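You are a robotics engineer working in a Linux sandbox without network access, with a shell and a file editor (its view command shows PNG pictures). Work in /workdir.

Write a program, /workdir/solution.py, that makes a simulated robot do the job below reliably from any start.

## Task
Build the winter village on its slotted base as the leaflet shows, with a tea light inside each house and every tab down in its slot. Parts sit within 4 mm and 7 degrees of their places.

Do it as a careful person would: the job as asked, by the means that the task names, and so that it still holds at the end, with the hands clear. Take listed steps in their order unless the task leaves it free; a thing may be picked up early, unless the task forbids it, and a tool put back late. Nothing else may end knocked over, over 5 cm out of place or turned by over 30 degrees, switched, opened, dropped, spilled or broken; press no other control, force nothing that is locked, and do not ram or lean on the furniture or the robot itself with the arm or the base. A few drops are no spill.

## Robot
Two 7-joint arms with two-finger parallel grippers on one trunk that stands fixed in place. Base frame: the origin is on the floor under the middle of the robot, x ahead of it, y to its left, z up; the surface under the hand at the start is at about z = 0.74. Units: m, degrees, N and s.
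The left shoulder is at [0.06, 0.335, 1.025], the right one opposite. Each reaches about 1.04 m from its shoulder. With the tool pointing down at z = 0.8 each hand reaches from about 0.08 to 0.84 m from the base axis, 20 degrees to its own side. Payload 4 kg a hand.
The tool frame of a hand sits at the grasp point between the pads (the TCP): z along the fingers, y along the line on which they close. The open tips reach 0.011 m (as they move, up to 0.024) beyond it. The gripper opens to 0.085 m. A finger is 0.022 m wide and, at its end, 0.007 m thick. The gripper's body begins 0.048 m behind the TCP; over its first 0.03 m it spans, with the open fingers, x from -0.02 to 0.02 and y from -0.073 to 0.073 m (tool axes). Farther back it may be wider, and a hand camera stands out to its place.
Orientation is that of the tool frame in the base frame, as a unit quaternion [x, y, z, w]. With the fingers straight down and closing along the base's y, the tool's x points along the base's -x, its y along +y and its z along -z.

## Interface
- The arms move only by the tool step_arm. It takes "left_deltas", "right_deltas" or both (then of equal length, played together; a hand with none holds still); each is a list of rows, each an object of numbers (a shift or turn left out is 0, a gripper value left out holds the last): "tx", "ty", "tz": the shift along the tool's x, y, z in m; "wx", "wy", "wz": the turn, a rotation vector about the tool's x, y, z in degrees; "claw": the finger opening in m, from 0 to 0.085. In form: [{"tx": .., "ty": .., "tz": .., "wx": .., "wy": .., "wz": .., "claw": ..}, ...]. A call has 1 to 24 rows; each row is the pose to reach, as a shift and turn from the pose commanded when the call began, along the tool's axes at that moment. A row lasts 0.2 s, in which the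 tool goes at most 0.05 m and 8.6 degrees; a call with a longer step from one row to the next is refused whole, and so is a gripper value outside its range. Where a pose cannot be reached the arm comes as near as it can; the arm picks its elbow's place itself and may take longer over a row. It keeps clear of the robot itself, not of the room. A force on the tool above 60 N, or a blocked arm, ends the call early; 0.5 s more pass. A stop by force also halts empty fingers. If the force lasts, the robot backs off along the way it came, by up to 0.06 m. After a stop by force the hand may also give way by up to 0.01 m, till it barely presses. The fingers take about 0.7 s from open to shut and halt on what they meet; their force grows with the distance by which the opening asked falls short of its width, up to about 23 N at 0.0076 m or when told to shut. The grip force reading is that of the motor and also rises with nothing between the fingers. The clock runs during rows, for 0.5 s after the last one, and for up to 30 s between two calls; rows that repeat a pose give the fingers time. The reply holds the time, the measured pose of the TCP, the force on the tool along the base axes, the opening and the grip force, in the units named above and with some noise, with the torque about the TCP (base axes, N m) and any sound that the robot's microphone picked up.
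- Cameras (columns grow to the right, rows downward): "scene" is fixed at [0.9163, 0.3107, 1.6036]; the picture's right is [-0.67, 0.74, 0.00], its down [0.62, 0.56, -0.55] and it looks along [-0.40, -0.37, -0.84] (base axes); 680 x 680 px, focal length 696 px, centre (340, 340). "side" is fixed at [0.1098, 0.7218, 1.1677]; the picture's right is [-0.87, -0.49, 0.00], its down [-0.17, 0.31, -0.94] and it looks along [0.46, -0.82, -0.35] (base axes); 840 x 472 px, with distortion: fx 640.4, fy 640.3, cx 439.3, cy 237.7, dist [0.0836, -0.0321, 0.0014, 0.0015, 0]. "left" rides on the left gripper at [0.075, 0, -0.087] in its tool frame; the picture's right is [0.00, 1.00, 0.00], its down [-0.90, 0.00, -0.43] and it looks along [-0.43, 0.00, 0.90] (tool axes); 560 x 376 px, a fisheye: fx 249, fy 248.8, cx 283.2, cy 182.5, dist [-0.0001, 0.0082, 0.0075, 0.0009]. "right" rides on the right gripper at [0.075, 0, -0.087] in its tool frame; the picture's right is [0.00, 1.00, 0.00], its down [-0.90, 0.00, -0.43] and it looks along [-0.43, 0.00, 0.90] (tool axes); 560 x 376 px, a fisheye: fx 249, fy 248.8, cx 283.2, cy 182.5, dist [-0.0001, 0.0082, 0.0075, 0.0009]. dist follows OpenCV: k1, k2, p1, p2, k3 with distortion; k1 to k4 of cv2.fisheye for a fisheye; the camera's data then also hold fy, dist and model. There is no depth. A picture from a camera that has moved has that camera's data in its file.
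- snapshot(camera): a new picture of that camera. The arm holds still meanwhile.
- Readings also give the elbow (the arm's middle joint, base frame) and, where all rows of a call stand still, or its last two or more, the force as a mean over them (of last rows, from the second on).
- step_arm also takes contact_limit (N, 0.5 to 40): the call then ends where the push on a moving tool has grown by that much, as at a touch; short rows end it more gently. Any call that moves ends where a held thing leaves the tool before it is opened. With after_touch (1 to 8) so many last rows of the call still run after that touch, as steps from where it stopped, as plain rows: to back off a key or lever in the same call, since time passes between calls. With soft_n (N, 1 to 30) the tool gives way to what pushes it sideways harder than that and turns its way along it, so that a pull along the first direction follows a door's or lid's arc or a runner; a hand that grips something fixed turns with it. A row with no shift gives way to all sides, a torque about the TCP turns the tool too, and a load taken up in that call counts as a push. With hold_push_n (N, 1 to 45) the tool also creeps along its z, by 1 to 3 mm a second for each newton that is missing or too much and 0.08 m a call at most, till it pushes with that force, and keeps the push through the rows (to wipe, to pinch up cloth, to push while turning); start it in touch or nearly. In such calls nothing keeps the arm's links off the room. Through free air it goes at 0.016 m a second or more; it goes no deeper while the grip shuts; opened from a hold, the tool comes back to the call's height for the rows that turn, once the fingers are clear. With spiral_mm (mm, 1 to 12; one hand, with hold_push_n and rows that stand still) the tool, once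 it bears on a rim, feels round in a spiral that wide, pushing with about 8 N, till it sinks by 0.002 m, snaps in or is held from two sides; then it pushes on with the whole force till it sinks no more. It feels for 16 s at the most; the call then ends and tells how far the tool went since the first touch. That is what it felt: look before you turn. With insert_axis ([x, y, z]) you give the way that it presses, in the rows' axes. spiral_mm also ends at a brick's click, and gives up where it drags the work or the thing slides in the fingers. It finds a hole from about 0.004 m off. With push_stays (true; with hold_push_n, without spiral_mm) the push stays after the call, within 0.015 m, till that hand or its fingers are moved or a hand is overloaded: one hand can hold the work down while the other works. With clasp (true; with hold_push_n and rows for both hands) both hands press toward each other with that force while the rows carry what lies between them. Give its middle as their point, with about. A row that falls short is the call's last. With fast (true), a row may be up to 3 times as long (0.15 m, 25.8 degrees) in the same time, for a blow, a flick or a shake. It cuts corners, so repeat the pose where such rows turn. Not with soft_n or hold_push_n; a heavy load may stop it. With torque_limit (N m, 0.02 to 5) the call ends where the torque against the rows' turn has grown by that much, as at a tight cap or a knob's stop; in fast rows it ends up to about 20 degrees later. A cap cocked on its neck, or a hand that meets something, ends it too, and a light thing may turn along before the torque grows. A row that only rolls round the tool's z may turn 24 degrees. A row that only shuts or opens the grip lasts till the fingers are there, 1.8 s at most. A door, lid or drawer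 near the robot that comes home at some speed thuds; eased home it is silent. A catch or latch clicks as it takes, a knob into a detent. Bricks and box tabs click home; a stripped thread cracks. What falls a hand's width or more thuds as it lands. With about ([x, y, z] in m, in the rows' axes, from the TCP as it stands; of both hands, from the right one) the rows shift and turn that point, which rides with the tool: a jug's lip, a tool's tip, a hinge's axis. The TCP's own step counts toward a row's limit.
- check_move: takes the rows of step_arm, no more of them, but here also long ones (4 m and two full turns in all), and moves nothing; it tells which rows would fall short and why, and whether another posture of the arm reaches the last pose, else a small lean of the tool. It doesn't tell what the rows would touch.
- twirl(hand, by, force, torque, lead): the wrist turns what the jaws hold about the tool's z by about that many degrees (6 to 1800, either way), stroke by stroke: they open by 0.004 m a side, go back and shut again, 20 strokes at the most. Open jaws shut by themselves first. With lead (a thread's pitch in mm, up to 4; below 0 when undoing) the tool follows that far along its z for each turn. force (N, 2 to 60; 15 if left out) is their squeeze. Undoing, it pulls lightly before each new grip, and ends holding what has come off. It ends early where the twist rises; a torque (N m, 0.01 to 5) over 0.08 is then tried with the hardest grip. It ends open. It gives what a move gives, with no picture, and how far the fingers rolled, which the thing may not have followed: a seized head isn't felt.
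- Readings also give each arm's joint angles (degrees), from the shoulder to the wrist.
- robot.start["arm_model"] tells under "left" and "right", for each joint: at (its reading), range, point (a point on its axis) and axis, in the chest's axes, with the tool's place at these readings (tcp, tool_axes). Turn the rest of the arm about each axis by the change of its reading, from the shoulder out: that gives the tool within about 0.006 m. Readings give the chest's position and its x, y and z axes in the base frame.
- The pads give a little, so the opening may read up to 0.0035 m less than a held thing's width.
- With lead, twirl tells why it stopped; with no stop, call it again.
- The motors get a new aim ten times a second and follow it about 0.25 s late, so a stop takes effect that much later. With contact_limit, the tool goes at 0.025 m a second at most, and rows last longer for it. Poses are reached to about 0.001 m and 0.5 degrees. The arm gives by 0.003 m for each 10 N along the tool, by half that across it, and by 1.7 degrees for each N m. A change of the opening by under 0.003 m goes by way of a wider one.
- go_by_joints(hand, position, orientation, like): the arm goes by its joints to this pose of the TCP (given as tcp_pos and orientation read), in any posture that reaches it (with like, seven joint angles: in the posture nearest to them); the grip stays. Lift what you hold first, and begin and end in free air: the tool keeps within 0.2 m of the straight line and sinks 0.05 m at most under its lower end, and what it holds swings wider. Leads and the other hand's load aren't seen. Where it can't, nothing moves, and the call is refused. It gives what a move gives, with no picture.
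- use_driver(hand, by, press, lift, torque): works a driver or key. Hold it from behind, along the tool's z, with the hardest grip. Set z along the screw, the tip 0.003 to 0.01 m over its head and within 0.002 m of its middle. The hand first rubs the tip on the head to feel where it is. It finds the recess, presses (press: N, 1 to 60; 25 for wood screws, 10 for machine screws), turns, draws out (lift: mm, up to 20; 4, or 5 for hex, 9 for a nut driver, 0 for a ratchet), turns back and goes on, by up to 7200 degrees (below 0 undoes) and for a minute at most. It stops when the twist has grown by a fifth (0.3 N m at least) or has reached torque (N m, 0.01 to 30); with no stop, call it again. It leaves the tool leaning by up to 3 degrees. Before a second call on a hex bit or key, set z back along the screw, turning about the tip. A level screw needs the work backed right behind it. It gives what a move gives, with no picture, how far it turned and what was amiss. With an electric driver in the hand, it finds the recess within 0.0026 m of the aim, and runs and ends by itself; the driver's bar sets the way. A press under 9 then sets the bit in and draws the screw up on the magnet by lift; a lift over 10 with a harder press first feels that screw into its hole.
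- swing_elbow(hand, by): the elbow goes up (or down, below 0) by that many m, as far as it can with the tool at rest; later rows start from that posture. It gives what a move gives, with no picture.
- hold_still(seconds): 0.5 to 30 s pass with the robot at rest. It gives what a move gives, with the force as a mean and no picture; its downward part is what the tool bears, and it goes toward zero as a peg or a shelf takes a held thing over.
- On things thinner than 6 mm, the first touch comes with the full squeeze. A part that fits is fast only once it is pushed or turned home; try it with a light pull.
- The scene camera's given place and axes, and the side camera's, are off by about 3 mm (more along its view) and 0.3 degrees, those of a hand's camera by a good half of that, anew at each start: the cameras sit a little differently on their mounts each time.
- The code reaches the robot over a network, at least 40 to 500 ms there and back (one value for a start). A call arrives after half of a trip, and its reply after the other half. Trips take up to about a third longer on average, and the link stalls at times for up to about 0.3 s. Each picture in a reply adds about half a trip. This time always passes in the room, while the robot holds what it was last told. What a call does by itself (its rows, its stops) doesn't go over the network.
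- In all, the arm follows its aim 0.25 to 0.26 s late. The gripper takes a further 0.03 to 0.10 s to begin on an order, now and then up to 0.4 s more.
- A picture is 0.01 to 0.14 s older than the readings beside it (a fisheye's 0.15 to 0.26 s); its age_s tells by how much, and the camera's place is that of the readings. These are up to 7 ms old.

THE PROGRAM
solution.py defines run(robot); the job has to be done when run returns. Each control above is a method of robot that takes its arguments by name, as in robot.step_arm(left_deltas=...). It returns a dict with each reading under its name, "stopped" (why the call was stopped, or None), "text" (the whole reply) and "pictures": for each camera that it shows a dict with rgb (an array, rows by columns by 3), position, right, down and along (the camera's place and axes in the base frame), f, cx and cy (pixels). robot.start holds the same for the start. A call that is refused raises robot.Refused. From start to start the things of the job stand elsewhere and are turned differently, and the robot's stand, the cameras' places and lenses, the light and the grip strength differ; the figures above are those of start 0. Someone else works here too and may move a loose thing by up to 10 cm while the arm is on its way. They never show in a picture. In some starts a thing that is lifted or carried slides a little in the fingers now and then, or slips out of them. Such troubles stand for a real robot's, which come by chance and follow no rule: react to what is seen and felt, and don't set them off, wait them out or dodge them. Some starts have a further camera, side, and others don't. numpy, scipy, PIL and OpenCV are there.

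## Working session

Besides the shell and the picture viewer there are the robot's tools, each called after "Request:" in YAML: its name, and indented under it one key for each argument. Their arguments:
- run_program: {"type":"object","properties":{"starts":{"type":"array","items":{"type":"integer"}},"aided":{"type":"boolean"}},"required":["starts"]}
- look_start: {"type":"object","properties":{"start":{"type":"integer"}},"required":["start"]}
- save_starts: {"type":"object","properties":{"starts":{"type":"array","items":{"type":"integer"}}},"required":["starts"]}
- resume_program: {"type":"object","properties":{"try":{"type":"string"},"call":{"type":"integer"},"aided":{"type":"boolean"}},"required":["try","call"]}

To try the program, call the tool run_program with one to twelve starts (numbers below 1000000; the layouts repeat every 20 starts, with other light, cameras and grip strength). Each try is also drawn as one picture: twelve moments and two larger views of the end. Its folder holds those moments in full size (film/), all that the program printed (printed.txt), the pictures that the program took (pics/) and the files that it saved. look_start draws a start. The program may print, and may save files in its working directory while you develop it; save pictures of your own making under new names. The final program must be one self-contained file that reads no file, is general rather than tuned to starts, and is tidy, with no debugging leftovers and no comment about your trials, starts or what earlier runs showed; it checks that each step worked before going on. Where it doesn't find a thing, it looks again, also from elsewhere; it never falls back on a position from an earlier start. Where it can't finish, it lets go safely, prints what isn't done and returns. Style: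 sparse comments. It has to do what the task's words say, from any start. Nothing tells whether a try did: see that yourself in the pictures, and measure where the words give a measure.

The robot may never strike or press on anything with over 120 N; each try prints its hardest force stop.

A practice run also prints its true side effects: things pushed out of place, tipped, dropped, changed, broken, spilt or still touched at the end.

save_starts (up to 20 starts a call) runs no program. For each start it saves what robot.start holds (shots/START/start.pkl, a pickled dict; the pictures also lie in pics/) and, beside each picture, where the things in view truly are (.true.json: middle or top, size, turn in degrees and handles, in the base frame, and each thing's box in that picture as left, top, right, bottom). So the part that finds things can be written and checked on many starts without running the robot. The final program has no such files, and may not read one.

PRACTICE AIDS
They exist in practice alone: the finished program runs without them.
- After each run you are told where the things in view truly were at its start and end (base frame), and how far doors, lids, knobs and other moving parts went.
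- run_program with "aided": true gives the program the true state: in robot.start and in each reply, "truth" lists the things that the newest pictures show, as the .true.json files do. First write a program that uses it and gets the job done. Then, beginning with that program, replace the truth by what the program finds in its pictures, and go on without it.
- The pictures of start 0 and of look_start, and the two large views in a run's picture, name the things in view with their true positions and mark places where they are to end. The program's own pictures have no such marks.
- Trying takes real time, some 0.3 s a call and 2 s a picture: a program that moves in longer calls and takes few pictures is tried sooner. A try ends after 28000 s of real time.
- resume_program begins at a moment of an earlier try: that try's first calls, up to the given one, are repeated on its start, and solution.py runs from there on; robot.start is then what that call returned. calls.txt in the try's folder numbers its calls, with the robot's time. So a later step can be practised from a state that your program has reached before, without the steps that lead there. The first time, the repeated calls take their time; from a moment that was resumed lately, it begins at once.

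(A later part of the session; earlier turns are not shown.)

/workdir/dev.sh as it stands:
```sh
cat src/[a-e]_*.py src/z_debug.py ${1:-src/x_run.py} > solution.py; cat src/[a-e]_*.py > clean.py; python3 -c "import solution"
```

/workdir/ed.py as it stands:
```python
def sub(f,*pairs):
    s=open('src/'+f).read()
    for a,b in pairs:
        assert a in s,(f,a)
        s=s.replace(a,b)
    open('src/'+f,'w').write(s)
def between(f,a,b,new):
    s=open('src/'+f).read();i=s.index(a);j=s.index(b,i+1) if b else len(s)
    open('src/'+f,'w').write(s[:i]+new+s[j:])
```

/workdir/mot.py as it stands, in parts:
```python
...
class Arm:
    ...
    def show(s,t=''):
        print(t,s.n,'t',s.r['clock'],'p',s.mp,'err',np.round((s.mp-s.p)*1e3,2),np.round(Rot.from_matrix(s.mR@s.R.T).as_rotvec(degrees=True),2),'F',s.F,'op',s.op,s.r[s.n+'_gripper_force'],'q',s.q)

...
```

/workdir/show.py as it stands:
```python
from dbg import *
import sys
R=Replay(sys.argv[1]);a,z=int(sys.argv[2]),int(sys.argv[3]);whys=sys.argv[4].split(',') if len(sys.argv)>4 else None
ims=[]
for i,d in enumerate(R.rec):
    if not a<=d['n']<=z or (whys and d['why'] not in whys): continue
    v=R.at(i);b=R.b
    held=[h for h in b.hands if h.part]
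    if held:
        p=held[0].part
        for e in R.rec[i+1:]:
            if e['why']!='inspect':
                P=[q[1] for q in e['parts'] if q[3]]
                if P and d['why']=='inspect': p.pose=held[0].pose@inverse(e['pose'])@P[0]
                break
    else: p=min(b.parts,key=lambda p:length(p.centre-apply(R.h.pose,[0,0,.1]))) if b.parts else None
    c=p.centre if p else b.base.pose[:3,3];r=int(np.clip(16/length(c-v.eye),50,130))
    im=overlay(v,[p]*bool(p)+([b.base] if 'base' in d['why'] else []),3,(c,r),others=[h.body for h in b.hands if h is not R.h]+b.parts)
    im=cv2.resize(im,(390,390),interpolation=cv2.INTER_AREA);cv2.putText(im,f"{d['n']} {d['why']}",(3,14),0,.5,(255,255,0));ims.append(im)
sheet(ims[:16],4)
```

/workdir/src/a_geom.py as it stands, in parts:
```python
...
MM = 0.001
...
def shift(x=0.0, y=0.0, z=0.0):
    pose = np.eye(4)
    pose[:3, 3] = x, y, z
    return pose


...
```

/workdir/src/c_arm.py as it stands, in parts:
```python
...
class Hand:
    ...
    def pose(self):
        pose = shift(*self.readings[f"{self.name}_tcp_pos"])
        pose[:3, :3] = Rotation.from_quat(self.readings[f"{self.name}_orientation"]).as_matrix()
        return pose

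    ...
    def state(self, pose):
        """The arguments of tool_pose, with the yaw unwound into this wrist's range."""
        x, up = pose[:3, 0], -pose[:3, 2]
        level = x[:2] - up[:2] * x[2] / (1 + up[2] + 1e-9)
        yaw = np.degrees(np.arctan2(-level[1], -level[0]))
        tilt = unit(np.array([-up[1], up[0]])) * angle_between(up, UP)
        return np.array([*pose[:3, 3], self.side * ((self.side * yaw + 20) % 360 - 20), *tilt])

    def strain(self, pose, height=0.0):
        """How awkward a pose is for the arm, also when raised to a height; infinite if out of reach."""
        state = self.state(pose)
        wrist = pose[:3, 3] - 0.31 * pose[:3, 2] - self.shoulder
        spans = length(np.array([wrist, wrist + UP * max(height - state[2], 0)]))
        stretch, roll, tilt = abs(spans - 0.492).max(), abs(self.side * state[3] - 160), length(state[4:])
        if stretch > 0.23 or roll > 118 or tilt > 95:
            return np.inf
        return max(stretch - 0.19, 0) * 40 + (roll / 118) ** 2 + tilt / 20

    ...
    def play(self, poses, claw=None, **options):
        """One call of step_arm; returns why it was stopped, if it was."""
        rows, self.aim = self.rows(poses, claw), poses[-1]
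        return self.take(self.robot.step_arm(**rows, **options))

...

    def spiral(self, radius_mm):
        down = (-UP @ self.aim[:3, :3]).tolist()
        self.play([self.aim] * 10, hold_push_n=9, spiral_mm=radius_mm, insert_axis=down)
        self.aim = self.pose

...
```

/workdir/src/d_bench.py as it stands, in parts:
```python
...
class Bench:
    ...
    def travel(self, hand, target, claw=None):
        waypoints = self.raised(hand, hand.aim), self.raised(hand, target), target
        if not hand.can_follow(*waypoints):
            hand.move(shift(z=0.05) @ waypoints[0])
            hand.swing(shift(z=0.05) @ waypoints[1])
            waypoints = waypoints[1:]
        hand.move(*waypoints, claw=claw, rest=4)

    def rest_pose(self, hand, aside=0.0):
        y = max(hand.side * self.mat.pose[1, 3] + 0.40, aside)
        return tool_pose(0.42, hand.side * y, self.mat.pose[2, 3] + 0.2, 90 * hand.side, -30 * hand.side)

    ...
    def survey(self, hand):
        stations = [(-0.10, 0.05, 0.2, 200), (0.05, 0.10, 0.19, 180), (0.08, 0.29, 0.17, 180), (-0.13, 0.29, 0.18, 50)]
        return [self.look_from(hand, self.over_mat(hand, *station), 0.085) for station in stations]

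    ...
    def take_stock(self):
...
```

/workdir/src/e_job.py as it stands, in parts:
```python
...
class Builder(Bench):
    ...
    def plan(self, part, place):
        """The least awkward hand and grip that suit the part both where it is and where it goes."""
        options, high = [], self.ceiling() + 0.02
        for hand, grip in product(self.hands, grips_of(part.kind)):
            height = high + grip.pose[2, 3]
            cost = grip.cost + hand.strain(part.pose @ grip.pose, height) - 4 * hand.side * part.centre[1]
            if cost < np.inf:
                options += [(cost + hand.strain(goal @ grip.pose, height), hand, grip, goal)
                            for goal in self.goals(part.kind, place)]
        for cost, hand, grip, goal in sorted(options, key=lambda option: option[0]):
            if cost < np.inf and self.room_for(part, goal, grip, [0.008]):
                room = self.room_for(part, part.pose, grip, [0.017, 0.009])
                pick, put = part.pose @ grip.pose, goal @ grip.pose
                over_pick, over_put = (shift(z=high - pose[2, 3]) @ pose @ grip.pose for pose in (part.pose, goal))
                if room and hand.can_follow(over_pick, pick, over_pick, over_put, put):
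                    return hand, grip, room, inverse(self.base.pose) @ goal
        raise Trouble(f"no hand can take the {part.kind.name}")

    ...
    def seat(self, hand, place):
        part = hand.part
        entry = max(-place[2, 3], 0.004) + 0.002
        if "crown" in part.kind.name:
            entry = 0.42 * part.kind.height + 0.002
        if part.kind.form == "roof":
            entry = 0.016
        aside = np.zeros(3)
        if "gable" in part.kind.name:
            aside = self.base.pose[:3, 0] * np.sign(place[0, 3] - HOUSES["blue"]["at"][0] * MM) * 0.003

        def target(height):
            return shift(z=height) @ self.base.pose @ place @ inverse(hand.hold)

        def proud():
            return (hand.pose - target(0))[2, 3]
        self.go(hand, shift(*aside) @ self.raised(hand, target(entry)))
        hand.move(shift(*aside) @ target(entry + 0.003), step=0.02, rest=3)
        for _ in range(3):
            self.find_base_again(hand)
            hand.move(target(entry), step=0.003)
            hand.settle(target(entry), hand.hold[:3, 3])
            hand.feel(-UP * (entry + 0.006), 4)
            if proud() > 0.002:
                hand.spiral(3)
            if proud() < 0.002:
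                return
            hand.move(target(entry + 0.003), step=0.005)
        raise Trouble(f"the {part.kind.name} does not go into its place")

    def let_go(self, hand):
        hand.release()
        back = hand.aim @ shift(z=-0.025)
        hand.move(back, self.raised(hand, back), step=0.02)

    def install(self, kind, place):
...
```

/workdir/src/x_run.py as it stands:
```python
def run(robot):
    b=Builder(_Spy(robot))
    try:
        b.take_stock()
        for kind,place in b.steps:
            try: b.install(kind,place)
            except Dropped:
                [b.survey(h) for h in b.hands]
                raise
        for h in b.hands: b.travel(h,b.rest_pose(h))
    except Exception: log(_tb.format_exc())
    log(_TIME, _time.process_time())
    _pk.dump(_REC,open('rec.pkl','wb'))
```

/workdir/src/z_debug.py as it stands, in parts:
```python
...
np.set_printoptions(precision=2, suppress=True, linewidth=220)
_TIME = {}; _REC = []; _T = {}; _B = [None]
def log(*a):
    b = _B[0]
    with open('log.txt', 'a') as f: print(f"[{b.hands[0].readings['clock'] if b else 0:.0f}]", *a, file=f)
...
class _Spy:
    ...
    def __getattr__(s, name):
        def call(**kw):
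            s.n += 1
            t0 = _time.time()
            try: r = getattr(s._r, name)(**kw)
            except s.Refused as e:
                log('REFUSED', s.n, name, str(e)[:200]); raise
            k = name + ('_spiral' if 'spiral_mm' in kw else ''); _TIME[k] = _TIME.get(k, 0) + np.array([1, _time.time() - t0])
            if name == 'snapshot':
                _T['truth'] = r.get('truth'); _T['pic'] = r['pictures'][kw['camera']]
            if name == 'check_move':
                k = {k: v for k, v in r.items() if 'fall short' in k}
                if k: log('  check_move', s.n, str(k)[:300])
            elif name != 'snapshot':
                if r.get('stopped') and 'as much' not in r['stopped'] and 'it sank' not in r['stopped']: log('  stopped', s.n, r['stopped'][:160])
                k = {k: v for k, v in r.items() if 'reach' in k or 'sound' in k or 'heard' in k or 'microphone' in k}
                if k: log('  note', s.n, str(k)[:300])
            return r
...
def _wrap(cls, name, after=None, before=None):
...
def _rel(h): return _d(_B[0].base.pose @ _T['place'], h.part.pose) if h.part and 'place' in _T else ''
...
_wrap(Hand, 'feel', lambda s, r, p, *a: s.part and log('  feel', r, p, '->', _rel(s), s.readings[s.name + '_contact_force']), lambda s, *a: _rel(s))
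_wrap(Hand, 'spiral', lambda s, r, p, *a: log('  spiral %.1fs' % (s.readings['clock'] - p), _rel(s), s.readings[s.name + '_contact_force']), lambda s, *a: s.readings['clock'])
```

```bash
cd /workdir; cut -c1-200 runs/010_start5/log.txt | grep -v swing
```

```text
[28] cal left [484.86  90.19 765.49] [-0.  -0.  -5.2 -0.1  0.  -0.1]
[66] cal right [485.07  90.13 766.05] [-2.   0.2 -3.9  0.2 -0.  -0.2]
[83] loose [('teal roof', array([0.33, 0.16, 0.77]), 'truth-est [ 0.29 -0.91 -0.36] tilt 0/1'), ('tea light', array([ 0.31, -0.14,  0.76]), 'truth-est [ 0.06 -0.3   0.55] tilt 0/1'), ('blue roof', arr
[83] PLAN tea light call 49 right cost 0.0 [   0.31   -0.14    0.78 -162.92   -0.5     0.05] [-165.   -0.    0.] 0.017 2.1s
[98]   update tea light 0.89 [ 0.3  0.   0.3  0.3 -0.3  0. ] truth-est [-0.18 -0.29  0.22] tilt 0/0
[117]   inspect [-0.  -0.1  0.2  0.  -0.1  0. ] op 0.0355 [0.68 0.64]
[128]   base [ 0.2  0.1 -0.  -0.  -0.   0. ]
[134]   feel True [-0.   0.3  6.1  0.  -0.   0. ] -> [ 0.4  0.4  0.1  0.  -0.   0. ] [0.6, 0.4, 0.7]
[139]   check_move 81 {'left hand would fall short': 'row 6, 7 (row 6: the arm would meet the other arm; short by 0.204 m and 8.0 degrees; no clear posture reaches the last pose from here; it does wit
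[139]   check_move 82 {'left hand would fall short': 'row 5, 6 (row 5: the arm would meet the other arm; short by 0.194 m and 8.0 degrees; no clear posture reaches the last pose from here; it does wit
[139]   check_move 83 {'left hand would fall short': 'row 6, 7 (row 6: the arm would meet the other arm; short by 0.204 m and 28.0 degrees; no clear posture reaches the last pose from here; it does wi
[139]   check_move 84 {'left hand would fall short': 'row 6, 7 (row 6: the arm would meet the other arm; short by 0.189 m and 28.0 degrees; no clear posture reaches the last pose from here; it does wi
[139]   check_move 85 {'left hand would fall short': 'row 6, 7 (row 6: the arm would meet the other arm; short by 0.202 m and 8.0 degrees; no clear posture reaches the last pose from here; it does wit
[139]   check_move 86 {'left hand would fall short': 'row 6, 7 (row 6: the arm would meet the other arm; short by 0.193 m and 28.0 degrees; no clear posture reaches the last pose from here; it does wi
[139]   check_move 87 {'left hand would fall short': 'row 5, 6 (row 5: the arm would meet the other arm; short by 0.19 m and 8.0 degrees; no clear posture reaches the last pose from here; it does with
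[139]   check_move 88 {'left hand would fall short': 'row 5, 6 (row 5: the arm would meet the other arm; short by 0.192 m and 28.0 degrees; no clear posture reaches the last pose from here; it does wi
[139]   check_move 89 {'left hand would fall short': 'row 5, 6 (row 5: the arm would meet the other arm; short by 0.188 m and 42.0 degrees; no clear posture reaches the last pose from here; it does wi
[139]   check_move 90 {'left hand would fall short': 'row 6, 7 (row 6: the arm would meet the other arm; short by 0.192 m and 8.0 degrees; no clear posture reaches the last pose from here; it does wit
[139]   check_move 91 {'left hand would fall short': 'row 5, 6 (row 5: the arm would meet the other arm; short by 0.187 m and 41.0 degrees; no clear posture reaches the last pose from here; it does wi
[139]   check_move 92 {'left hand would fall short': 'row 6, 7 (row 6: the arm would meet the other arm; short by 0.176 m and 39.0 degrees; no clear posture reaches the last pose from here; it does wi
[139]   check_move 93 {'left hand would fall short': 'row 6, 7 (row 6: the arm would meet the other arm; short by 0.192 m and 28.0 degrees; no clear posture reaches the last pose from here; it does wi
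[139]   check_move 94 {'left hand would fall short': 'row 6, 7, 8 (row 6: the arm would meet the other arm; short by 0.008 m and 2.0 degrees; another posture of the arm reaches the last pose)'}
[139]   check_move 95 {'left hand would fall short': 'row 6, 7, 8 (row 6: the arm would meet the other arm; short by 0.01 m and 3.0 degrees; no clear posture reaches the last pose from here; it does w
[139]   check_move 96 {'left hand would fall short': 'row 5, 6 (row 5: the arm would meet the other arm; short by 0.187 m and 8.0 degrees; no clear posture reaches the last pose from here; it does wit
[139]   check_move 97 {'left hand would fall short': 'row 5, 6 (row 5: the arm would meet the other arm; short by 0.188 m and 27.0 degrees; another posture of the arm reaches the last pose)'}
[139]   check_move 98 {'left hand would fall short': 'row 5, 6 (row 5: the arm would meet the other arm; short by 0.183 m and 40.0 degrees; no clear posture reaches the last pose from here; it does wi
[139]   check_move 99 {'left hand would fall short': 'row 6, 7, 8 (row 6: the arm would meet the other arm; short by 0.004 m and 1.0 degrees; no clear posture reaches the last pose from here; it does 
[139]   check_move 100 {'left hand would fall short': 'row 6, 7 (row 6: the arm would meet the other arm; short by 0.171 m and 38.0 degrees; no clear posture reaches the last pose from here; it does w
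[139]   check_move 101 {'left hand would fall short': 'row 6, 7, 8 (row 6: the arm would meet the other arm; short by 0.008 m and 2.0 degrees; no clear posture reaches the last pose from here; it does
[139]   check_move 102 {'left hand would fall short': 'row 6, 7 (row 6: the arm would meet the other arm; short by 0.179 m and 7.0 degrees; no clear posture reaches the last pose from here; it does wi
[139]   check_move 103 {'left hand would fall short': 'row 6, 7 (row 6: the arm would meet the other arm; short by 0.187 m and 27.0 degrees; no clear posture reaches the last pose from here; it does w
[139]   check_move 104 {'left hand would fall short': 'row 5, 6 (row 5: the arm would meet the other arm; short by 0.177 m and 39.0 degrees; no clear posture reaches the last pose from here; it does w
[139]   check_move 105 {'left hand would fall short': 'row 6, 7, 8 (row 6: the arm would meet the other arm; short by 0.003 m and 1.0 degrees; no clear posture reaches the last pose from here; it does
[139]   check_move 106 {'left hand would fall short': 'row 5, 6 (row 5: the arm would meet the other arm; short by 0.185 m and 8.0 degrees; no clear posture reaches the last pose from here; it does wi
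[139]   check_move 107 {'left hand would fall short': 'row 6, 7 (row 6: the arm would meet the other arm; short by 0.17 m and 55.0 degrees; no clear posture reaches the last pose from here; it does wi
[139]   check_move 108 {'left hand would fall short': 'row 5, 6 (row 5: the arm would meet the other arm; short by 0.176 m and 26.0 degrees; no clear posture reaches the last pose from here; it does w
[139] PLAN tea light call 109 right cost 0.0 [   0.28    0.3     0.78 -162.96    0.4     4.19] [-149.97   -0.      0.  ] 0.017 19.4s
[153]   update tea light 0.83 [ 0.3 -0.2 -0.8 -3.5 -2.8 -1.6] truth-est [ 0.13 -0.55  0.26] tilt 0/0
[172]   inspect [ 0.1 -0.1  0.3 -0.  -0.2  0. ] op 0.0356 [0.67 0.65]
[182]   base [-0.2  0.1  0.  -0.   0.   0. ]
[189]   feel True [ 0.3  0.2  6.6  0.2 -0.  -0.4] -> [ 0.2  0.5 -0.   0.2 -0.  -0.4] [-0.6, -0.7, 0.3]
[193] PLAN blue side wall call 142 right cost 0.7 [  0.5   -0.23   0.8  -90.18   0.03   2.18] [-179.99   -0.      0.  ] 0.017 0.4s
[197]   update blue side wall 0.70 [ 0.1  0.  -0.  -0.1 -0.   0.2] truth-est [ 0.02 -0.5   0.2 ] tilt 2/2
[217]   inspect [-0.8 -0.  -0.  -0.   0.1 -0. ] op 0.0029 [0.73 0.74]
[226]   base [ 0.1  0.2  0.  -0.   0.   0. ]
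[232]   feel True [-0.  -0.1 12.8  0.   0.  -0.1] -> [ 0.4  0.3  8.5  0.   0.  -0.1] [-0.5, 0.4, 0.9]
[250]   spiral 17.8s [-0.3  1.2 -0.4  1.8 -0.7  1.2] [3.8, -4.0, 7.6]
[254]   check_move 170 {'left hand would fall short': 'row 5, 6 (row 5: the arm would meet the other arm; short by 0.025 m and 9.0 degrees; no clear posture reaches the last pose from here; it does wi
[254]   check_move 171 {'left hand would fall short': 'row 4, 5, 6, 7, 8 (row 4: joint 6, 7 at its end (1 is at the shoulder); short by 0.011 m and 60.0 degrees; no clear posture reaches the last pose
[254]   check_move 172 {'left hand would fall short': 'row 5, 6 (row 5: the arm would meet the other arm; short by 0.024 m and 9.0 degrees; no clear posture reaches the last pose from here; it does wi
[254]   check_move 173 {'left hand would fall short': 'row 5, 6 (row 5: the arm would meet the other arm; short by 0.021 m and 8.0 degrees; no clear posture reaches the last pose from here; it does wi
[254]   check_move 174 {'left hand would fall short': 'row 5, 6 (row 5: the arm would meet the other arm; short by 0.027 m and 9.0 degrees; no clear posture reaches the last pose from here; it does wi
[254]   check_move 175 {'left hand would fall short': 'row 6, 7 (row 6: the arm would meet the other arm; short by 0.026 m and 10.0 degrees; no clear posture reaches the last pose from here; it does w
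[254]   check_move 176 {'left hand would fall short': 'row 5, 6 (row 5: the arm would meet the other arm; short by 0.011 m and 4.0 degrees; no clear posture reaches the last pose from here; it does wi
[254]   check_move 177 {'left hand would fall short': 'row 4, 5, 6, 7, 8 (row 4: joint 6, 7 at its end (1 is at the shoulder); short by 0.011 m and 60.0 degrees; no clear posture reaches the last pose
[254]   check_move 178 {'left hand would fall short': 'row 5, 6 (row 5: the arm would meet the other arm; short by 0.023 m and 8.0 degrees; no clear posture reaches the last pose from here; it does wi
[254]   check_move 179 {'left hand would fall short': 'row 4, 5, 6, 7, 8 (row 4: joint 6, 7 at its end (1 is at the shoulder); short by 0.011 m and 59.0 degrees; no clear posture reaches the last pose
[254]   check_move 180 {'left hand would fall short': 'row 4, 5, 6, 7, 8 (row 4: joint 6, 7 at its end (1 is at the shoulder); short by 0.011 m and 60.0 degrees; no clear posture reaches the last pose
[254]   check_move 181 {'left hand would fall short': 'row 4, 5, 6, 7, 8, 9 (row 4: joint 6, 7 at its end (1 is at the shoulder); short by 0.012 m and 60.0 degrees; no clear posture reaches the last p
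[254]   check_move 182 {'left hand would fall short': 'row 4, 5, 6, 7, 8 (row 4: joint 6, 7 at its end (1 is at the shoulder); short by 0.011 m and 59.0 degrees; no clear posture reaches the last pose
[254]   check_move 183 {'left hand would fall short': 'row 5, 6 (row 5: the arm would meet the other arm; short by 0.02 m and 8.0 degrees; no clear posture reaches the last pose from here; it does wit
[254]   check_move 184 {'left hand would fall short': 'row 5, 6 (row 5: the arm would meet the other arm; short by 0.026 m and 9.0 degrees; no clear posture reaches the last pose from here; it does wi
[254]   check_move 185 {'left hand would fall short': 'row 4, 5, 6, 7, 8 (row 4: joint 6, 7 at its end (1 is at the shoulder); short by 0.011 m and 60.0 degrees; no clear posture reaches the last pose
[254]   check_move 186 {'left hand would fall short': 'row 6, 7 (row 6: the arm would meet the other arm; short by 0.025 m and 9.0 degrees; no clear posture reaches the last pose from here; it does wi
[254]   check_move 187 {'left hand would fall short': 'row 5, 6 (row 5: the arm would meet the other arm; short by 0.011 m and 4.0 degrees; no clear posture reaches the last pose from here; it does wi
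[254]   check_move 188 {'left hand would fall short': 'row 5, 6 (row 5: the arm would meet the other arm; short by 0.018 m and 7.0 degrees; no clear posture reaches the last pose from here; it does wi
[254]   check_move 189 {'left hand would fall short': 'row 5, 6 (row 5: the arm would meet the other arm; short by 0.028 m and 9.0 degrees; no clear posture reaches the last pose from here; it does wi
[254]   check_move 190 {'left hand would fall short': 'row 6, 7 (row 6: the arm would meet the other arm; short by 0.027 m and 10.0 degrees; no clear posture reaches the last pose from here; it does w
[254]   check_move 191 {'left hand would fall short': 'row 6, 7 (row 6: the arm would meet the other arm; short by 0.026 m and 9.0 degrees; no clear posture reaches the last pose from here; it does wi
[254]   check_move 192 {'left hand would fall short': 'row 5, 6 (row 5: the arm would meet the other arm; short by 0.007 m and 3.0 degrees; no clear posture reaches the last pose from here; it does wi
[254]   check_move 193 {'left hand would fall short': 'row 5, 6 (row 5: the arm would meet the other arm; short by 0.015 m and 5.0 degrees; no clear posture reaches the last pose from here; it does wi
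[254]   check_move 194 {'left hand would fall short': 'row 4, 5, 6, 7, 8 (row 4: joint 6, 7 at its end (1 is at the shoulder); short by 0.011 m and 59.0 degrees; no clear posture reaches the last pose
[254]   check_move 195 {'left hand would fall short': 'row 4, 5, 6, 7, 8 (row 4: joint 6, 7 at its end (1 is at the shoulder); short by 0.011 m and 61.0 degrees; no clear posture reaches the last pose
[254]   check_move 196 {'left hand would fall short': 'row 5, 6 (row 5: the arm would meet the other arm; short by 0.02 m and 8.0 degrees; no clear posture reaches the last pose from here; it does wit
[254]   check_move 197 {'left hand would fall short': 'row 5, 6 (row 5: the arm would meet the other arm; short by 0.026 m and 9.0 degrees; no clear posture reaches the last pose from here; it does wi
[254]   check_move 198 {'left hand would fall short': 'row 4, 5, 6, 7, 8, 9 (row 4: joint 6, 7 at its end (1 is at the shoulder); short by 0.012 m and 61.0 degrees; no clear posture reaches the last p
[254]   check_move 199 {'left hand would fall short': 'row 4, 5, 6, 7, 8 (row 4: joint 6, 7 at its end (1 is at the shoulder); short by 0.011 m and 59.0 degrees; no clear posture reaches the last pose
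[254]   check_move 200 {'left hand would fall short': 'row 6, 7 (row 6: the arm would meet the other arm; short by 0.025 m and 9.0 degrees; no clear posture reaches the last pose from here; it does wi
[254]   check_move 201 {'left hand would fall short': 'row 5, 6 (row 5: the arm would meet the other arm; short by 0.011 m and 4.0 degrees; no clear posture reaches the last pose from here; it does wi
[254]   check_move 202 {'left hand would fall short': 'row 4, 5, 6, 7, 8 (row 4: joint 6, 7 at its end (1 is at the shoulder); short by 0.011 m and 57.0 degrees; no clear posture reaches the last pose
[254]   check_move 203 {'left hand would fall short': 'row 4, 5, 6, 7, 8 (row 4: joint 6, 7 at its end (1 is at the shoulder); short by 0.011 m and 63.0 degrees; no clear posture reaches the last pose
[254]   check_move 204 {'left hand would fall short': 'row 4, 5, 6, 7, 8, 9 (row 4: joint 6, 7 at its end (1 is at the shoulder); short by 0.011 m and 60.0 degrees; no clear posture reaches the last p
[254]   check_move 205 {'left hand would fall short': 'row 4, 5, 6, 7, 8, 9 (row 4: joint 6, 7 at its end (1 is at the shoulder); short by 0.011 m and 62.0 degrees; no clear posture reaches the last p
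[254]   check_move 206 {'left hand would fall short': 'row 4, 5, 6, 7, 8 (row 4: joint 6, 7 at its end (1 is at the shoulder); short by 0.011 m and 58.0 degrees; no clear posture reaches the last pose
[254]   check_move 207 {'left hand would fall short': 'row 4, 5, 6, 7, 8 (row 4: joint 6, 7 at its end (1 is at the shoulder); short by 0.011 m and 60.0 degrees; no clear posture reaches the last pose
< truncated lines 87-268 >
...  0.   0.5  0.   0.4 -0.1] op 0.003 [0.68 0.68]
[846]   base [ 0.3  0.6 -0.1 -0.   0.  -0.1]
[856]   feel True [-0.7  0.3 29.2 -0.   0.1  0.3] -> [-1.2 -0.8  0.3 -0.   0.2  0.4] [0.1, 1.1, 0.5]
[860]   check_move 680 {'left hand would fall short': 'row 2, 3, 4, 5, 6 (row 2: the arm would meet the other arm; short by 0.024 m and 4.0 degrees; no clear posture reaches the last pose from here)'}
[860]   check_move 681 {'left hand would fall short': 'row 4, 5, 6, 7, 8 (row 4: joint 6, 7 at its end (1 is at the shoulder); short by 0.008 m and 35.0 degrees; no clear posture reaches the last pose
[860]   check_move 682 {'left hand would fall short': 'row 2, 3, 4, 5, 6 (row 2: the arm would meet the other arm; short by 0.033 m and 5.0 degrees; no clear posture reaches the last pose from here)'}
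[860]   check_move 683 {'left hand would fall short': 'row 2, 3, 4, 5, 6 (row 2: the arm would meet the other arm; short by 0.011 m and 2.0 degrees; no clear posture reaches the last pose from here; i
[860]   check_move 684 {'left hand would fall short': 'row 5, 6 (row 5: the arm would meet the other arm; short by 0.316 m and 83.0 degrees; no clear posture reaches the last pose from here; it does w
[860]   check_move 685 {'left hand would fall short': 'row 2, 3, 4, 5, 6 (row 2: the arm would meet the other arm; short by 0.037 m and 7.0 degrees; no clear posture reaches the last pose from here)'}
[860]   check_move 686 {'left hand would fall short': 'row 4, 5, 6, 7, 8 (row 4: joint 6, 7 at its end (1 is at the shoulder); short by 0.008 m and 34.0 degrees; no clear posture reaches the last pose
[860]   check_move 687 {'left hand would fall short': 'row 4, 5, 6, 7, 8 (row 4: joint 6, 7 at its end (1 is at the shoulder); short by 0.008 m and 37.0 degrees; no clear posture reaches the last pose
[860]   check_move 688 {'left hand would fall short': 'row 4, 5, 6, 7, 8 (row 4: joint 6, 7 at its end (1 is at the shoulder); short by 0.007 m and 34.0 degrees; no clear posture reaches the last pose
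[860]   check_move 689 {'left hand would fall short': 'row 4, 5, 6, 7, 8, 9 (row 4: joint 6, 7 at its end (1 is at the shoulder); short by 0.008 m and 37.0 degrees; no clear posture reaches the last p
[860]   check_move 690 {'left hand would fall short': 'row 5, 6 (row 5: the arm would meet the other arm; short by 0.309 m and 81.0 degrees; no clear posture reaches the last pose from here; it does w
[860]   check_move 691 {'left hand would fall short': 'row 2, 3, 4, 5, 6 (row 2: the arm would meet the other arm; short by 0.04 m and 7.0 degrees; no clear posture reaches the last pose from here)'}
[860]   check_move 692 {'left hand would fall short': 'row 2, 3, 4, 5, 6 (row 2: the arm would meet the other arm; short by 0.013 m and 3.0 degrees; no clear posture reaches the last pose from here; i
[860]   check_move 693 {'left hand would fall short': 'row 3, 4, 5, 6 (row 3: the arm would meet the other arm; short by 0.154 m and 0.0 degrees; no clear posture reaches the last pose from here; it d
[860]   check_move 694 {'left hand would fall short': 'row 5, 6 (row 5: the arm would meet the other arm; short by 0.315 m and 81.0 degrees; no clear posture reaches the last pose from here; it does w
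[860]   check_move 695 {'left hand would fall short': 'row 2, 3, 4, 5, 6 (row 2: the arm would meet the other arm; short by 0.048 m and 8.0 degrees; no clear posture reaches the last pose from here)'}
[860]   check_move 696 {'left hand would fall short': 'row 2, 3, 4, 5, 6 (row 2: the arm would meet the other arm; short by 0.02 m and 4.0 degrees; no clear posture reaches the last pose from here)'}
[860]   check_move 697 {'left hand would fall short': 'row 4, 5, 6, 7, 8 (row 4: joint 6, 7 at its end (1 is at the shoulder); short by 0.007 m and 32.0 degrees; no clear posture reaches the last pose
[860]   check_move 698 {'left hand would fall short': 'row 4, 5, 6, 7, 8 (row 4: joint 6, 7 at its end (1 is at the shoulder); short by 0.007 m and 35.0 degrees; no clear posture reaches the last pose
[860]   check_move 699 {'left hand would fall short': 'row 4, 5, 6, 7, 8, 9 (row 4: joint 6, 7 at its end (1 is at the shoulder); short by 0.008 m and 37.0 degrees; no clear posture reaches the last p
[860]   check_move 700 {'left hand would fall short': 'row 5, 6, 7 (row 5: the arm would meet the other arm; short by 0.124 m and 33.0 degrees; no clear posture reaches the last pose from here; it doe
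[860]   check_move 701 {'left hand would fall short': 'row 4, 5, 6, 7, 8 (row 4: joint 6, 7 at its end (1 is at the shoulder); short by 0.007 m and 33.0 degrees; no clear posture reaches the last pose
[860]   check_move 702 {'left hand would fall short': 'row 4, 5, 6, 7, 8 (row 4: joint 6, 7 at its end (1 is at the shoulder); short by 0.007 m and 36.0 degrees; no clear posture reaches the last pose
[860]   check_move 703 {'left hand would fall short': 'row 4, 5, 6, 7, 8, 9 (row 4: joint 6, 7 at its end (1 is at the shoulder); short by 0.008 m and 35.0 degrees; no clear posture reaches the last p
[860]   check_move 704 {'left hand would fall short': 'row 4, 5, 6, 7, 8, 9 (row 4: joint 6, 7 at its end (1 is at the shoulder); short by 0.008 m and 38.0 degrees; no clear posture reaches the last p
[860]   check_move 705 {'left hand would fall short': 'row 3, 4, 5, 6 (row 3: the arm would meet the other arm; short by 0.151 m and 0.0 degrees; no clear posture reaches the last pose from here; it d
[860]   check_move 706 {'left hand would fall short': 'row 2, 3, 4, 5, 6 (row 2: the arm would meet the other arm; short by 0.031 m and 6.0 degrees; no clear posture reaches the last pose from here)'}
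[860]   check_move 707 {'left hand would fall short': 'row 4, 5, 6, 7, 8, 9 (row 4: joint 6, 7 at its end (1 is at the shoulder); short by 0.009 m and 39.0 degrees; no clear posture reaches the last p
[860]   check_move 708 {'left hand would fall short': 'row 5, 6, 7 (row 5: the arm would meet the other arm; short by 0.115 m and 30.0 degrees; no clear posture reaches the last pose from here; it doe
[860]   check_move 709 {'left hand would fall short': 'row 2, 3, 4, 5, 6, 7 (row 2: the arm would meet the other arm; short by 0.04 m and 8.0 degrees; no clear posture reaches the last pose from here)
[860]   check_move 710 {'left hand would fall short': 'row 4, 5, 6, 7, 8 (row 4: joint 6, 7 at its end (1 is at the shoulder); short by 0.007 m and 34.0 degrees; no clear posture reaches the last pose
[860]   check_move 711 {'left hand would fall short': 'row 4, 5, 6, 7, 8, 9 (row 4: joint 6, 7 at its end (1 is at the shoulder); short by 0.008 m and 38.0 degrees; no clear posture reaches the last p
[860]   check_move 712 {'left hand would fall short': 'row 5, 6, 7 (row 5: the arm would meet the other arm; short by 0.121 m and 31.0 degrees; no clear posture reaches the last pose from here; it doe
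[860]   check_move 713 {'left hand would fall short': 'row 4, 5, 6, 7, 8, 9 (row 4: joint 6, 7 at its end (1 is at the shoulder); short by 0.009 m and 39.0 degrees; no clear posture reaches the last p
[860]   check_move 714 {'left hand would fall short': 'row 3, 4, 5, 6, 7, 8 (row 3: joint 6, 7 at its end (1 is at the shoulder); short by 0.012 m and 34.0 degrees; no clear posture reaches the last p
[860]   check_move 715 {'left hand would fall short': 'row 5, 6, 7 (row 5: the arm would meet the other arm; short by 0.111 m and 29.0 degrees; no clear posture reaches the last pose from here; it doe
[860]   check_move 716 {'left hand would fall short': 'row 2, 3, 4, 5, 6, 7 (row 2: the arm would meet the other arm; short by 0.04 m and 8.0 degrees; no clear posture reaches the last pose from here)
[860]   check_move 717 {'left hand would fall short': 'row 2, 3, 4, 5, 6, 7 (row 2: the arm would meet the other arm; short by 0.027 m and 6.0 degrees; no clear posture reaches the last pose from here
[860]   check_move 718 {'left hand would fall short': 'row 4, 5, 6, 7, 8, 9 (row 4: joint 6, 7 at its end (1 is at the shoulder); short by 0.009 m and 37.0 degrees; no clear posture reaches the last p
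[860]   check_move 719 {'left hand would fall short': 'row 5, 6, 7 (row 5: the arm would meet the other arm; short by 0.117 m and 31.0 degrees; no clear posture reaches the last pose from here; it doe
[860]   check_move 720 {'left hand would fall short': 'row 4, 5, 6, 7, 8, 9 (row 4: joint 6, 7 at its end (1 is at the shoulder); short by 0.01 m and 42.0 degrees; no clear posture reaches the last po
[860]   check_move 721 {'left hand would fall short': 'row 5, 6, 7 (row 5: the arm would meet the other arm; short by 0.106 m and 28.0 degrees; no clear posture reaches the last pose from here; it doe
[860]   check_move 722 {'left hand would fall short': 'row 3, 4, 5, 6, 7, 8 (row 3: joint 6, 7 at its end (1 is at the shoulder); short by 0.012 m and 34.0 degrees; no clear posture reaches the last p
[860]   check_move 723 {'left hand would fall short': 'row 3, 4, 5, 6, 7, 8 (row 3: joint 6, 7 at its end (1 is at the shoulder); short by 0.011 m and 31.0 degrees; no clear posture reaches the last p
[860]   check_move 724 {'left hand would fall short': 'row 2, 3, 4, 5, 6, 7 (row 2: the arm would meet the other arm; short by 0.046 m and 9.0 degrees; no clear posture reaches the last pose from here
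[860]   check_move 725 {'left hand would fall short': 'row 2, 3, 4, 5, 6, 7 (row 2: the arm would meet the other arm; short by 0.032 m and 7.0 degrees; no clear posture reaches the last pose from here
[860]   check_move 726 {'left hand would fall short': 'row 4, 5, 6, 7, 8, 9 (row 4: joint 6, 7 at its end (1 is at the shoulder); short by 0.009 m and 40.0 degrees; no clear posture reaches the last p
[860]   check_move 727 {'left hand would fall short': 'row 4, 5, 6, 7, 8, 9 (row 4: joint 6, 7 at its end (1 is at the shoulder); short by 0.01 m and 42.0 degrees; no clear posture reaches the last po
[860]   check_move 728 {'left hand would fall short': 'row 5, 6, 7 (row 5: the arm would meet the other arm; short by 0.1 m and 26.0 degrees; no clear posture reaches the last pose from here; it does 
[860]   check_move 729 {'left hand would fall short': 'row 3, 4, 5, 6, 7, 8 (row 3: joint 6, 7 at its end (1 is at the shoulder); short by 0.011 m and 35.0 degrees; no clear posture reaches the last p
[860]   check_move 730 {'left hand would fall short': 'row 3, 4, 5, 6, 7, 8 (row 3: joint 6, 7 at its end (1 is at the shoulder); short by 0.012 m and 33.0 degrees; no clear posture reaches the last p
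[860]   check_move 731 {'left hand would fall short': 'row 5, 6, 7 (row 5: the arm would meet the other arm; short by 0.105 m and 27.0 degrees; no clear posture reaches the last pose from here; it doe
[860]   check_move 732 {'left hand would fall short': 'row 5, 6, 7 (row 5: the arm would meet the other arm; short by 0.108 m and 29.0 degrees; no clear posture reaches the last pose from here; it doe
[860]   check_move 733 {'left hand would fall short': 'row 4, 5, 6, 7, 8, 9 (row 4: joint 6, 7 at its end (1 is at the shoulder); short by 0.011 m and 46.0 degrees; no clear posture reaches the last p
[860]   check_move 734 {'left hand would fall short': 'row 5, 6, 7 (row 5: the arm would meet the other arm; short by 0.098 m and 26.0 degrees; no clear posture reaches the last pose from here; it doe
[860]   check_move 735 {'left hand would fall short': 'row 4, 5, 6, 7, 8, 9 (row 4: joint 6, 7 at its end (1 is at the shoulder); short by 0.011 m and 43.0 degrees; no clear posture reaches the last p
[860]   check_move 736 {'left hand would fall short': 'row 4, 5, 6, 7, 8, 9 (row 4: joint 6, 7 at its end (1 is at the shoulder); short by 0.01 m and 43.0 degrees; no clear posture reaches the last po
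[860]   check_move 737 {'left hand would fall short': 'row 4, 5, 6, 7, 8, 9 (row 4: joint 6, 7 at its end (1 is at the shoulder); short by 0.011 m and 47.0 degrees; no clear posture reaches the last p
[860]   check_move 738 {'left hand would fall short': 'row 2, 3, 4, 5, 6, 7 (row 2: the arm would meet the other arm; short by 0.041 m and 11.0 degrees; no clear posture reaches the last pose from her
[860]   check_move 739 {'left hand would fall short': 'row 5, 6, 7 (row 5: the arm would meet the other arm; short by 0.101 m and 27.0 degrees; no clear posture reaches the last pose from here; it doe
[860]   check_move 740 {'left hand would fall short': 'row 3, 4, 5, 6, 7, 8 (row 3: joint 6, 7 at its end (1 is at the shoulder); short by 0.011 m and 30.0 degrees; no clear posture reaches the last p
[860]   check_move 741 {'left hand would fall short': 'row 2, 3, 4, 5, 6, 7 (row 2: the arm would meet the other arm; short by 0.046 m and 12.0 degrees; no clear posture reaches the last pose from her
[860]   check_move 742 {'left hand would fall short': 'row 5, 6, 7 (row 5: the arm would meet the other arm; short by 0.103 m and 28.0 degrees; no clear posture reaches the last pose from here; it doe
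[860]   check_move 743 {'left hand would fall short': 'row 4, 5, 6, 7, 8, 9 (row 4: joint 6, 7 at its end (1 is at the shoulder); short by 0.011 m and 48.0 degrees; no clear posture reaches the last p
[860]   check_move 744 {'left hand would fall short': 'row 3, 4, 5, 6, 7, 8 (row 3: joint 6, 7 at its end (1 is at the shoulder); short by 0.011 m and 32.0 degrees; no clear posture reaches the last p
[860]   check_move 745 {'left hand would fall short': 'row 4, 5, 6, 7, 8, 9 (row 4: joint 6, 7 at its end (1 is at the shoulder); short by 0.011 m and 48.0 degrees; no clear posture reaches the last p
[860] PLAN tall fir crown call 746 right cost 3.7 [  0.5    0.29   0.84 -89.93  28.07   0.38] [-180.09   -0.05  -28.  ] 0.017 142.3s
[880]   update tall fir crown 0.59 [ 0.2  0.2 -0.   0.5  0.  -0.1] truth-est [ 0.37 -0.72  0.27] tilt 0/1
[903]   inspect [-0.5 -0.  -0.1 -0.  -0.  -0. ] op 0.0028 [0.73 0.74]
[913]   base [ 0.8  1.  -0.  -0.   0.   0.1]
[924]   feel True [ 0.2 -0.6 39.   0.2 -0.1 -0. ] -> [-0.  -0.3 -0.2  0.1  0.3  0. ] [-2.1, 0.0, 1.0]
[928] PLAN fence call 780 right cost 4.4 [  0.38  -0.15   0.79 -89.99  14.01   0.07] [-89.91  14.     0.03] 0.017 2.5s
[935]   update fence 0.63 [-0.4 -0.4  0.   1.  -0.   0.1] 
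[956]   inspect [-0.2  0.  -0.1  0.  -0.1 -0. ] op 0.0027 [0.78 0.77]
[968]   base [ 0.3  0.7 -0.  -0.   0.   0. ]
[974]   feel True [-0.2  0.3 13.3 -0.3  0.1  0. ] -> [ 0.   0.   8.9 -0.3  0.1  0. ] [-1.0, 0.1, 0.6]
[984]   spiral 9.6s [-1.5 -0.2  0.6 -0.6 -1.4  0.2] [-0.7, 1.2, 1.4]
[988] PLAN bear call 810 left cost 0.0 [ 0.38  0.31  0.81 90.01 -0.02  2.49] [90.01 -0.    0.  ] 0.017 0.4s
[991]   update bear 0.53 [ 0.4 -0.9  0.   1.6  0.  -0.1] 
[1015]   inspect [-0.2 -0.   0.2 -0.   0.  -0. ] op 0.0028 [0.65 0.59]
[1027]   base [-0.3 -0.3 -0.  -0.   0.  -0.2]
[1032]   feel True [ 0.1  0.1 12.7  0.3 -0.1  0. ] -> [ 0.2 -0.1  0.4  0.1 -0.   0. ] [0.9, -0.2, 1.5]
[1042] {'go_by_joints': array([2.  , 3.63]), 'check_move': array([406.  , 319.89]), 'step_arm': array([351.  , 582.89]), 'snapshot': array([80.  , 65.43]), 'step_arm_spiral': array([ 3.  , 74.72])} 29
```

```bash
cd /workdir
cat > lg <<'E'
#!/bin/sh
grep -E "${2:-.}" runs/$1/log.txt | cut -c1-${4:-170} | head -${3:-40}
E
chmod +x lg; ./lg 010_start5 'spiral|feel|note|stopped' 30 130; ls runs/010_start5/film | tail -4
```

```text
[134]   feel True [-0.   0.3  6.1  0.  -0.   0. ] -> [ 0.4  0.4  0.1  0.  -0.   0. ] [0.6, 0.4, 0.7]
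[189]   feel True [ 0.3  0.2  6.6  0.2 -0.  -0.4] -> [ 0.2  0.5 -0.   0.2 -0.  -0.4] [-0.6, -0.7, 0.3]
[232]   feel True [-0.  -0.1 12.8  0.   0.  -0.1] -> [ 0.4  0.3  8.5  0.   0.  -0.1] [-0.5, 0.4, 0.9]
[250]   spiral 17.8s [-0.3  1.2 -0.4  1.8 -0.7  1.2] [3.8, -4.0, 7.6]
[325]   feel True [ 0.3 -0.1 12.6 -0.1  0.   0.2] -> [ 0.8  0.6  0.1 -0.1  0.   0.2] [-0.4, 0.0, 2.0]
[369]   feel True [ 0.   0.4 13.4  0.2 -0.3 -0.3] -> [ 0.2 -0.6  0.1  0.1 -0.  -0.1] [0.5, 0.3, 0.3]
[410]   feel True [ 0.1 -0.2 13.1 -0.   0.1 -0.1] -> [-0.1  0.   0.2  0.1  0.1 -0.1] [-0.3, -0.9, 0.6]
[455]   feel True [ 0.1  0.3 12.6  0.2 -0.1  0.3] -> [ 0.4  0.2 -0.   0.1 -0.2  0.3] [1.3, -0.3, 0.3]
[504]   feel True [ 0.7 -0.2 12.7 -0.1  0.  -0.2] -> [-0.5 -0.2  0.3 -0.2 -0.1 -0.2] [0.2, 0.8, -0.6]
[553]   feel True [ 0.3  0.3 13.7 -0.1  0.2 -0.1] -> [ 0.1 -0.1  9.  -0.1  0.2 -0.1] [0.3, 0.5, -0.4]
[571]   spiral 17.8s [-0.8 -1.  -0.2 -0.1 -0.1 -0.7] [-1.4, 2.6, 6.3]
[619]   feel True [-0.   0.5 12.8 -0.1  0.1 -0.3] -> [-0.5 -0.4 -0.1 -0.  -0.  -0.3] [-0.7, 0.2, 0.8]
[665]   feel True [ 0.2  0.3 15.7 -0.1 -0.1  0.1] -> [-0.3  0.  -0.3 -0.1 -0.   0.1] [-0.5, -0.9, -0.1]
[706]   feel True [-0.2  0.4 16.2 -0.4 -0.2  0.1] -> [ 0.1 -0.2 -0.5 -0.4 -0.1  0.1] [-0.4, 0.0, 0.8]
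[756]   feel True [ 0.3 -0.1 12.8  0.2 -0.  -0.1] -> [ 0.  -0.1  0.3  0.2 -0.  -0.1] [-0.3, 0.1, 0.3]
[806]   feel True [ 0.2  0.2 12.5  0.2 -0.  -0.2] -> [ 0.5 -0.2 -0.2 -0.  -0.  -0. ] [0.9, -0.2, 1.4]
[856]   feel True [-0.7  0.3 29.2 -0.   0.1  0.3] -> [-1.2 -0.8  0.3 -0.   0.2  0.4] [0.1, 1.1, 0.5]
[924]   feel True [ 0.2 -0.6 39.   0.2 -0.1 -0. ] -> [-0.  -0.3 -0.2  0.1  0.3  0. ] [-2.1, 0.0, 1.0]
[974]   feel True [-0.2  0.3 13.3 -0.3  0.1  0. ] -> [ 0.   0.   8.9 -0.3  0.1  0. ] [-1.0, 0.1, 0.6]
[984]   spiral 9.6s [-1.5 -0.2  0.6 -0.6 -1.4  0.2] [-0.7, 1.2, 1.4]
[1032]   feel True [ 0.1  0.1 12.7  0.3 -0.1  0. ] -> [ 0.2 -0.1  0.4  0.1 -0.   0. ] [0.9, -0.2, 1.5]
[1042] {'go_by_joints': array([2.  , 3.63]), 'check_move': array([406.  , 319.89]), 'step_arm': array([351.  , 582.89]), 'snapshot
08_673s.png
09_787s.png
10_928s.png
11_1042s.png
```

View /workdir/runs/010_start5/film.png

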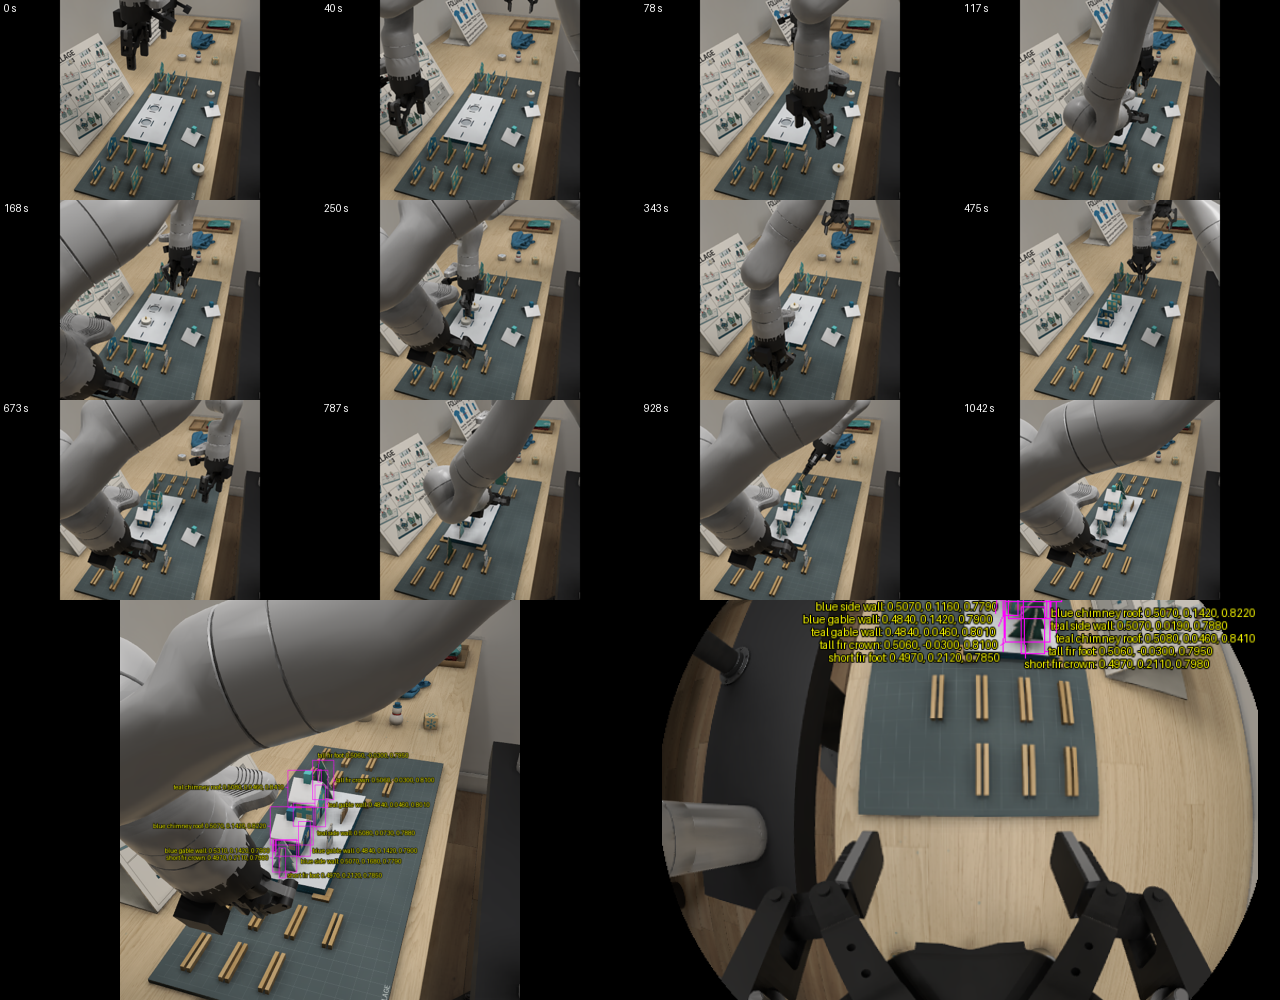

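```bash
cd /workdir && python3 - <<'E'
from ed import *
between('e_job.py',"                pick, put = part.pose @ grip.pose","                    return hand, grip, room","                if room:\n")
sub('c_arm.py',("abs(self.side * state[3] - 160)","abs(self.side * state[3] - 150)"),("roll > 118","roll > 105"),("(roll / 118)","(roll / 105)"),
("    def spiral(self",'''    def wiggle(self):
        """Presses down while rocking across the grip."""
        poses = [self.aim @ shift(y=step * MM) for step in (0.7, 0.7, -0.7, -0.7, 1.3, 1.3, -1.3, -1.3, 0, 0)]
        self.play(poses, hold_push_n=8)
        self.aim = self.pose

    def spiral(self'''))
sub('e_job.py',("            if proud() > 0.002:\n","            if proud() > 0.002:\n                hand.wiggle()\n            if proud() > 0.002:\n"),("(entry + 0.006), 4)","(entry + 0.006), 6)"))
sub('z_debug.py',("_wrap(Hand, 'spiral'","_wrap(Hand, 'wiggle', lambda s, r, p, *a: log('  wiggle', _rel(s), s.readings[s.name + '_contact_force']))\n_wrap(Hand, 'spiral'"),
("            if name == 'check_move':\n","            if name == 'step_arm':\n                h = 'left' if 'left_deltas' in kw else 'right'; _CALLS.append((s.n, h, r['clock'], r[h + '_tcp_pos'], r[h + '_opening'], r[h + '_joint angles'], r['stopped'], [f.name for f in _tb.extract_stack() if f.name != 'g'][-7:-1]))\n            if name == 'check_move':\n"),
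("_TIME = {};","_TIME = {}; _CALLS = [];"))
open('src/x_run.py','w').write('''def run(robot):
    b=Builder(_Spy(robot))
    try:
        b.take_stock()
        for kind,place in b.steps:
            try: b.install(kind,place)
            except Dropped as e:
                h=[h for h in b.hands if h.name==_CALLS[-1][1]][0]
                log('DROP',_CALLS[-3:]);robot.hold_still(seconds=1)
                p=[p for p in b.parts if p.kind is kind and p.place is None][0];p.place=place;p.pose=b.base.pose@place
                [b.survey(h) for h in b.hands]
            except Trouble as e:
                for h in b.hands:
                    if h.part: h.part.place=place;b.let_go(h)
        for h in b.hands: b.travel(h,b.rest_pose(h))
    except Exception: log(_tb.format_exc())
    log(_TIME, _time.process_time())
    _pk.dump(_REC,open('rec.pkl','wb'));_pk.dump(_CALLS,open('calls.pkl','wb'))
''')
E
sh dev.sh
```

```text
(no output)
```

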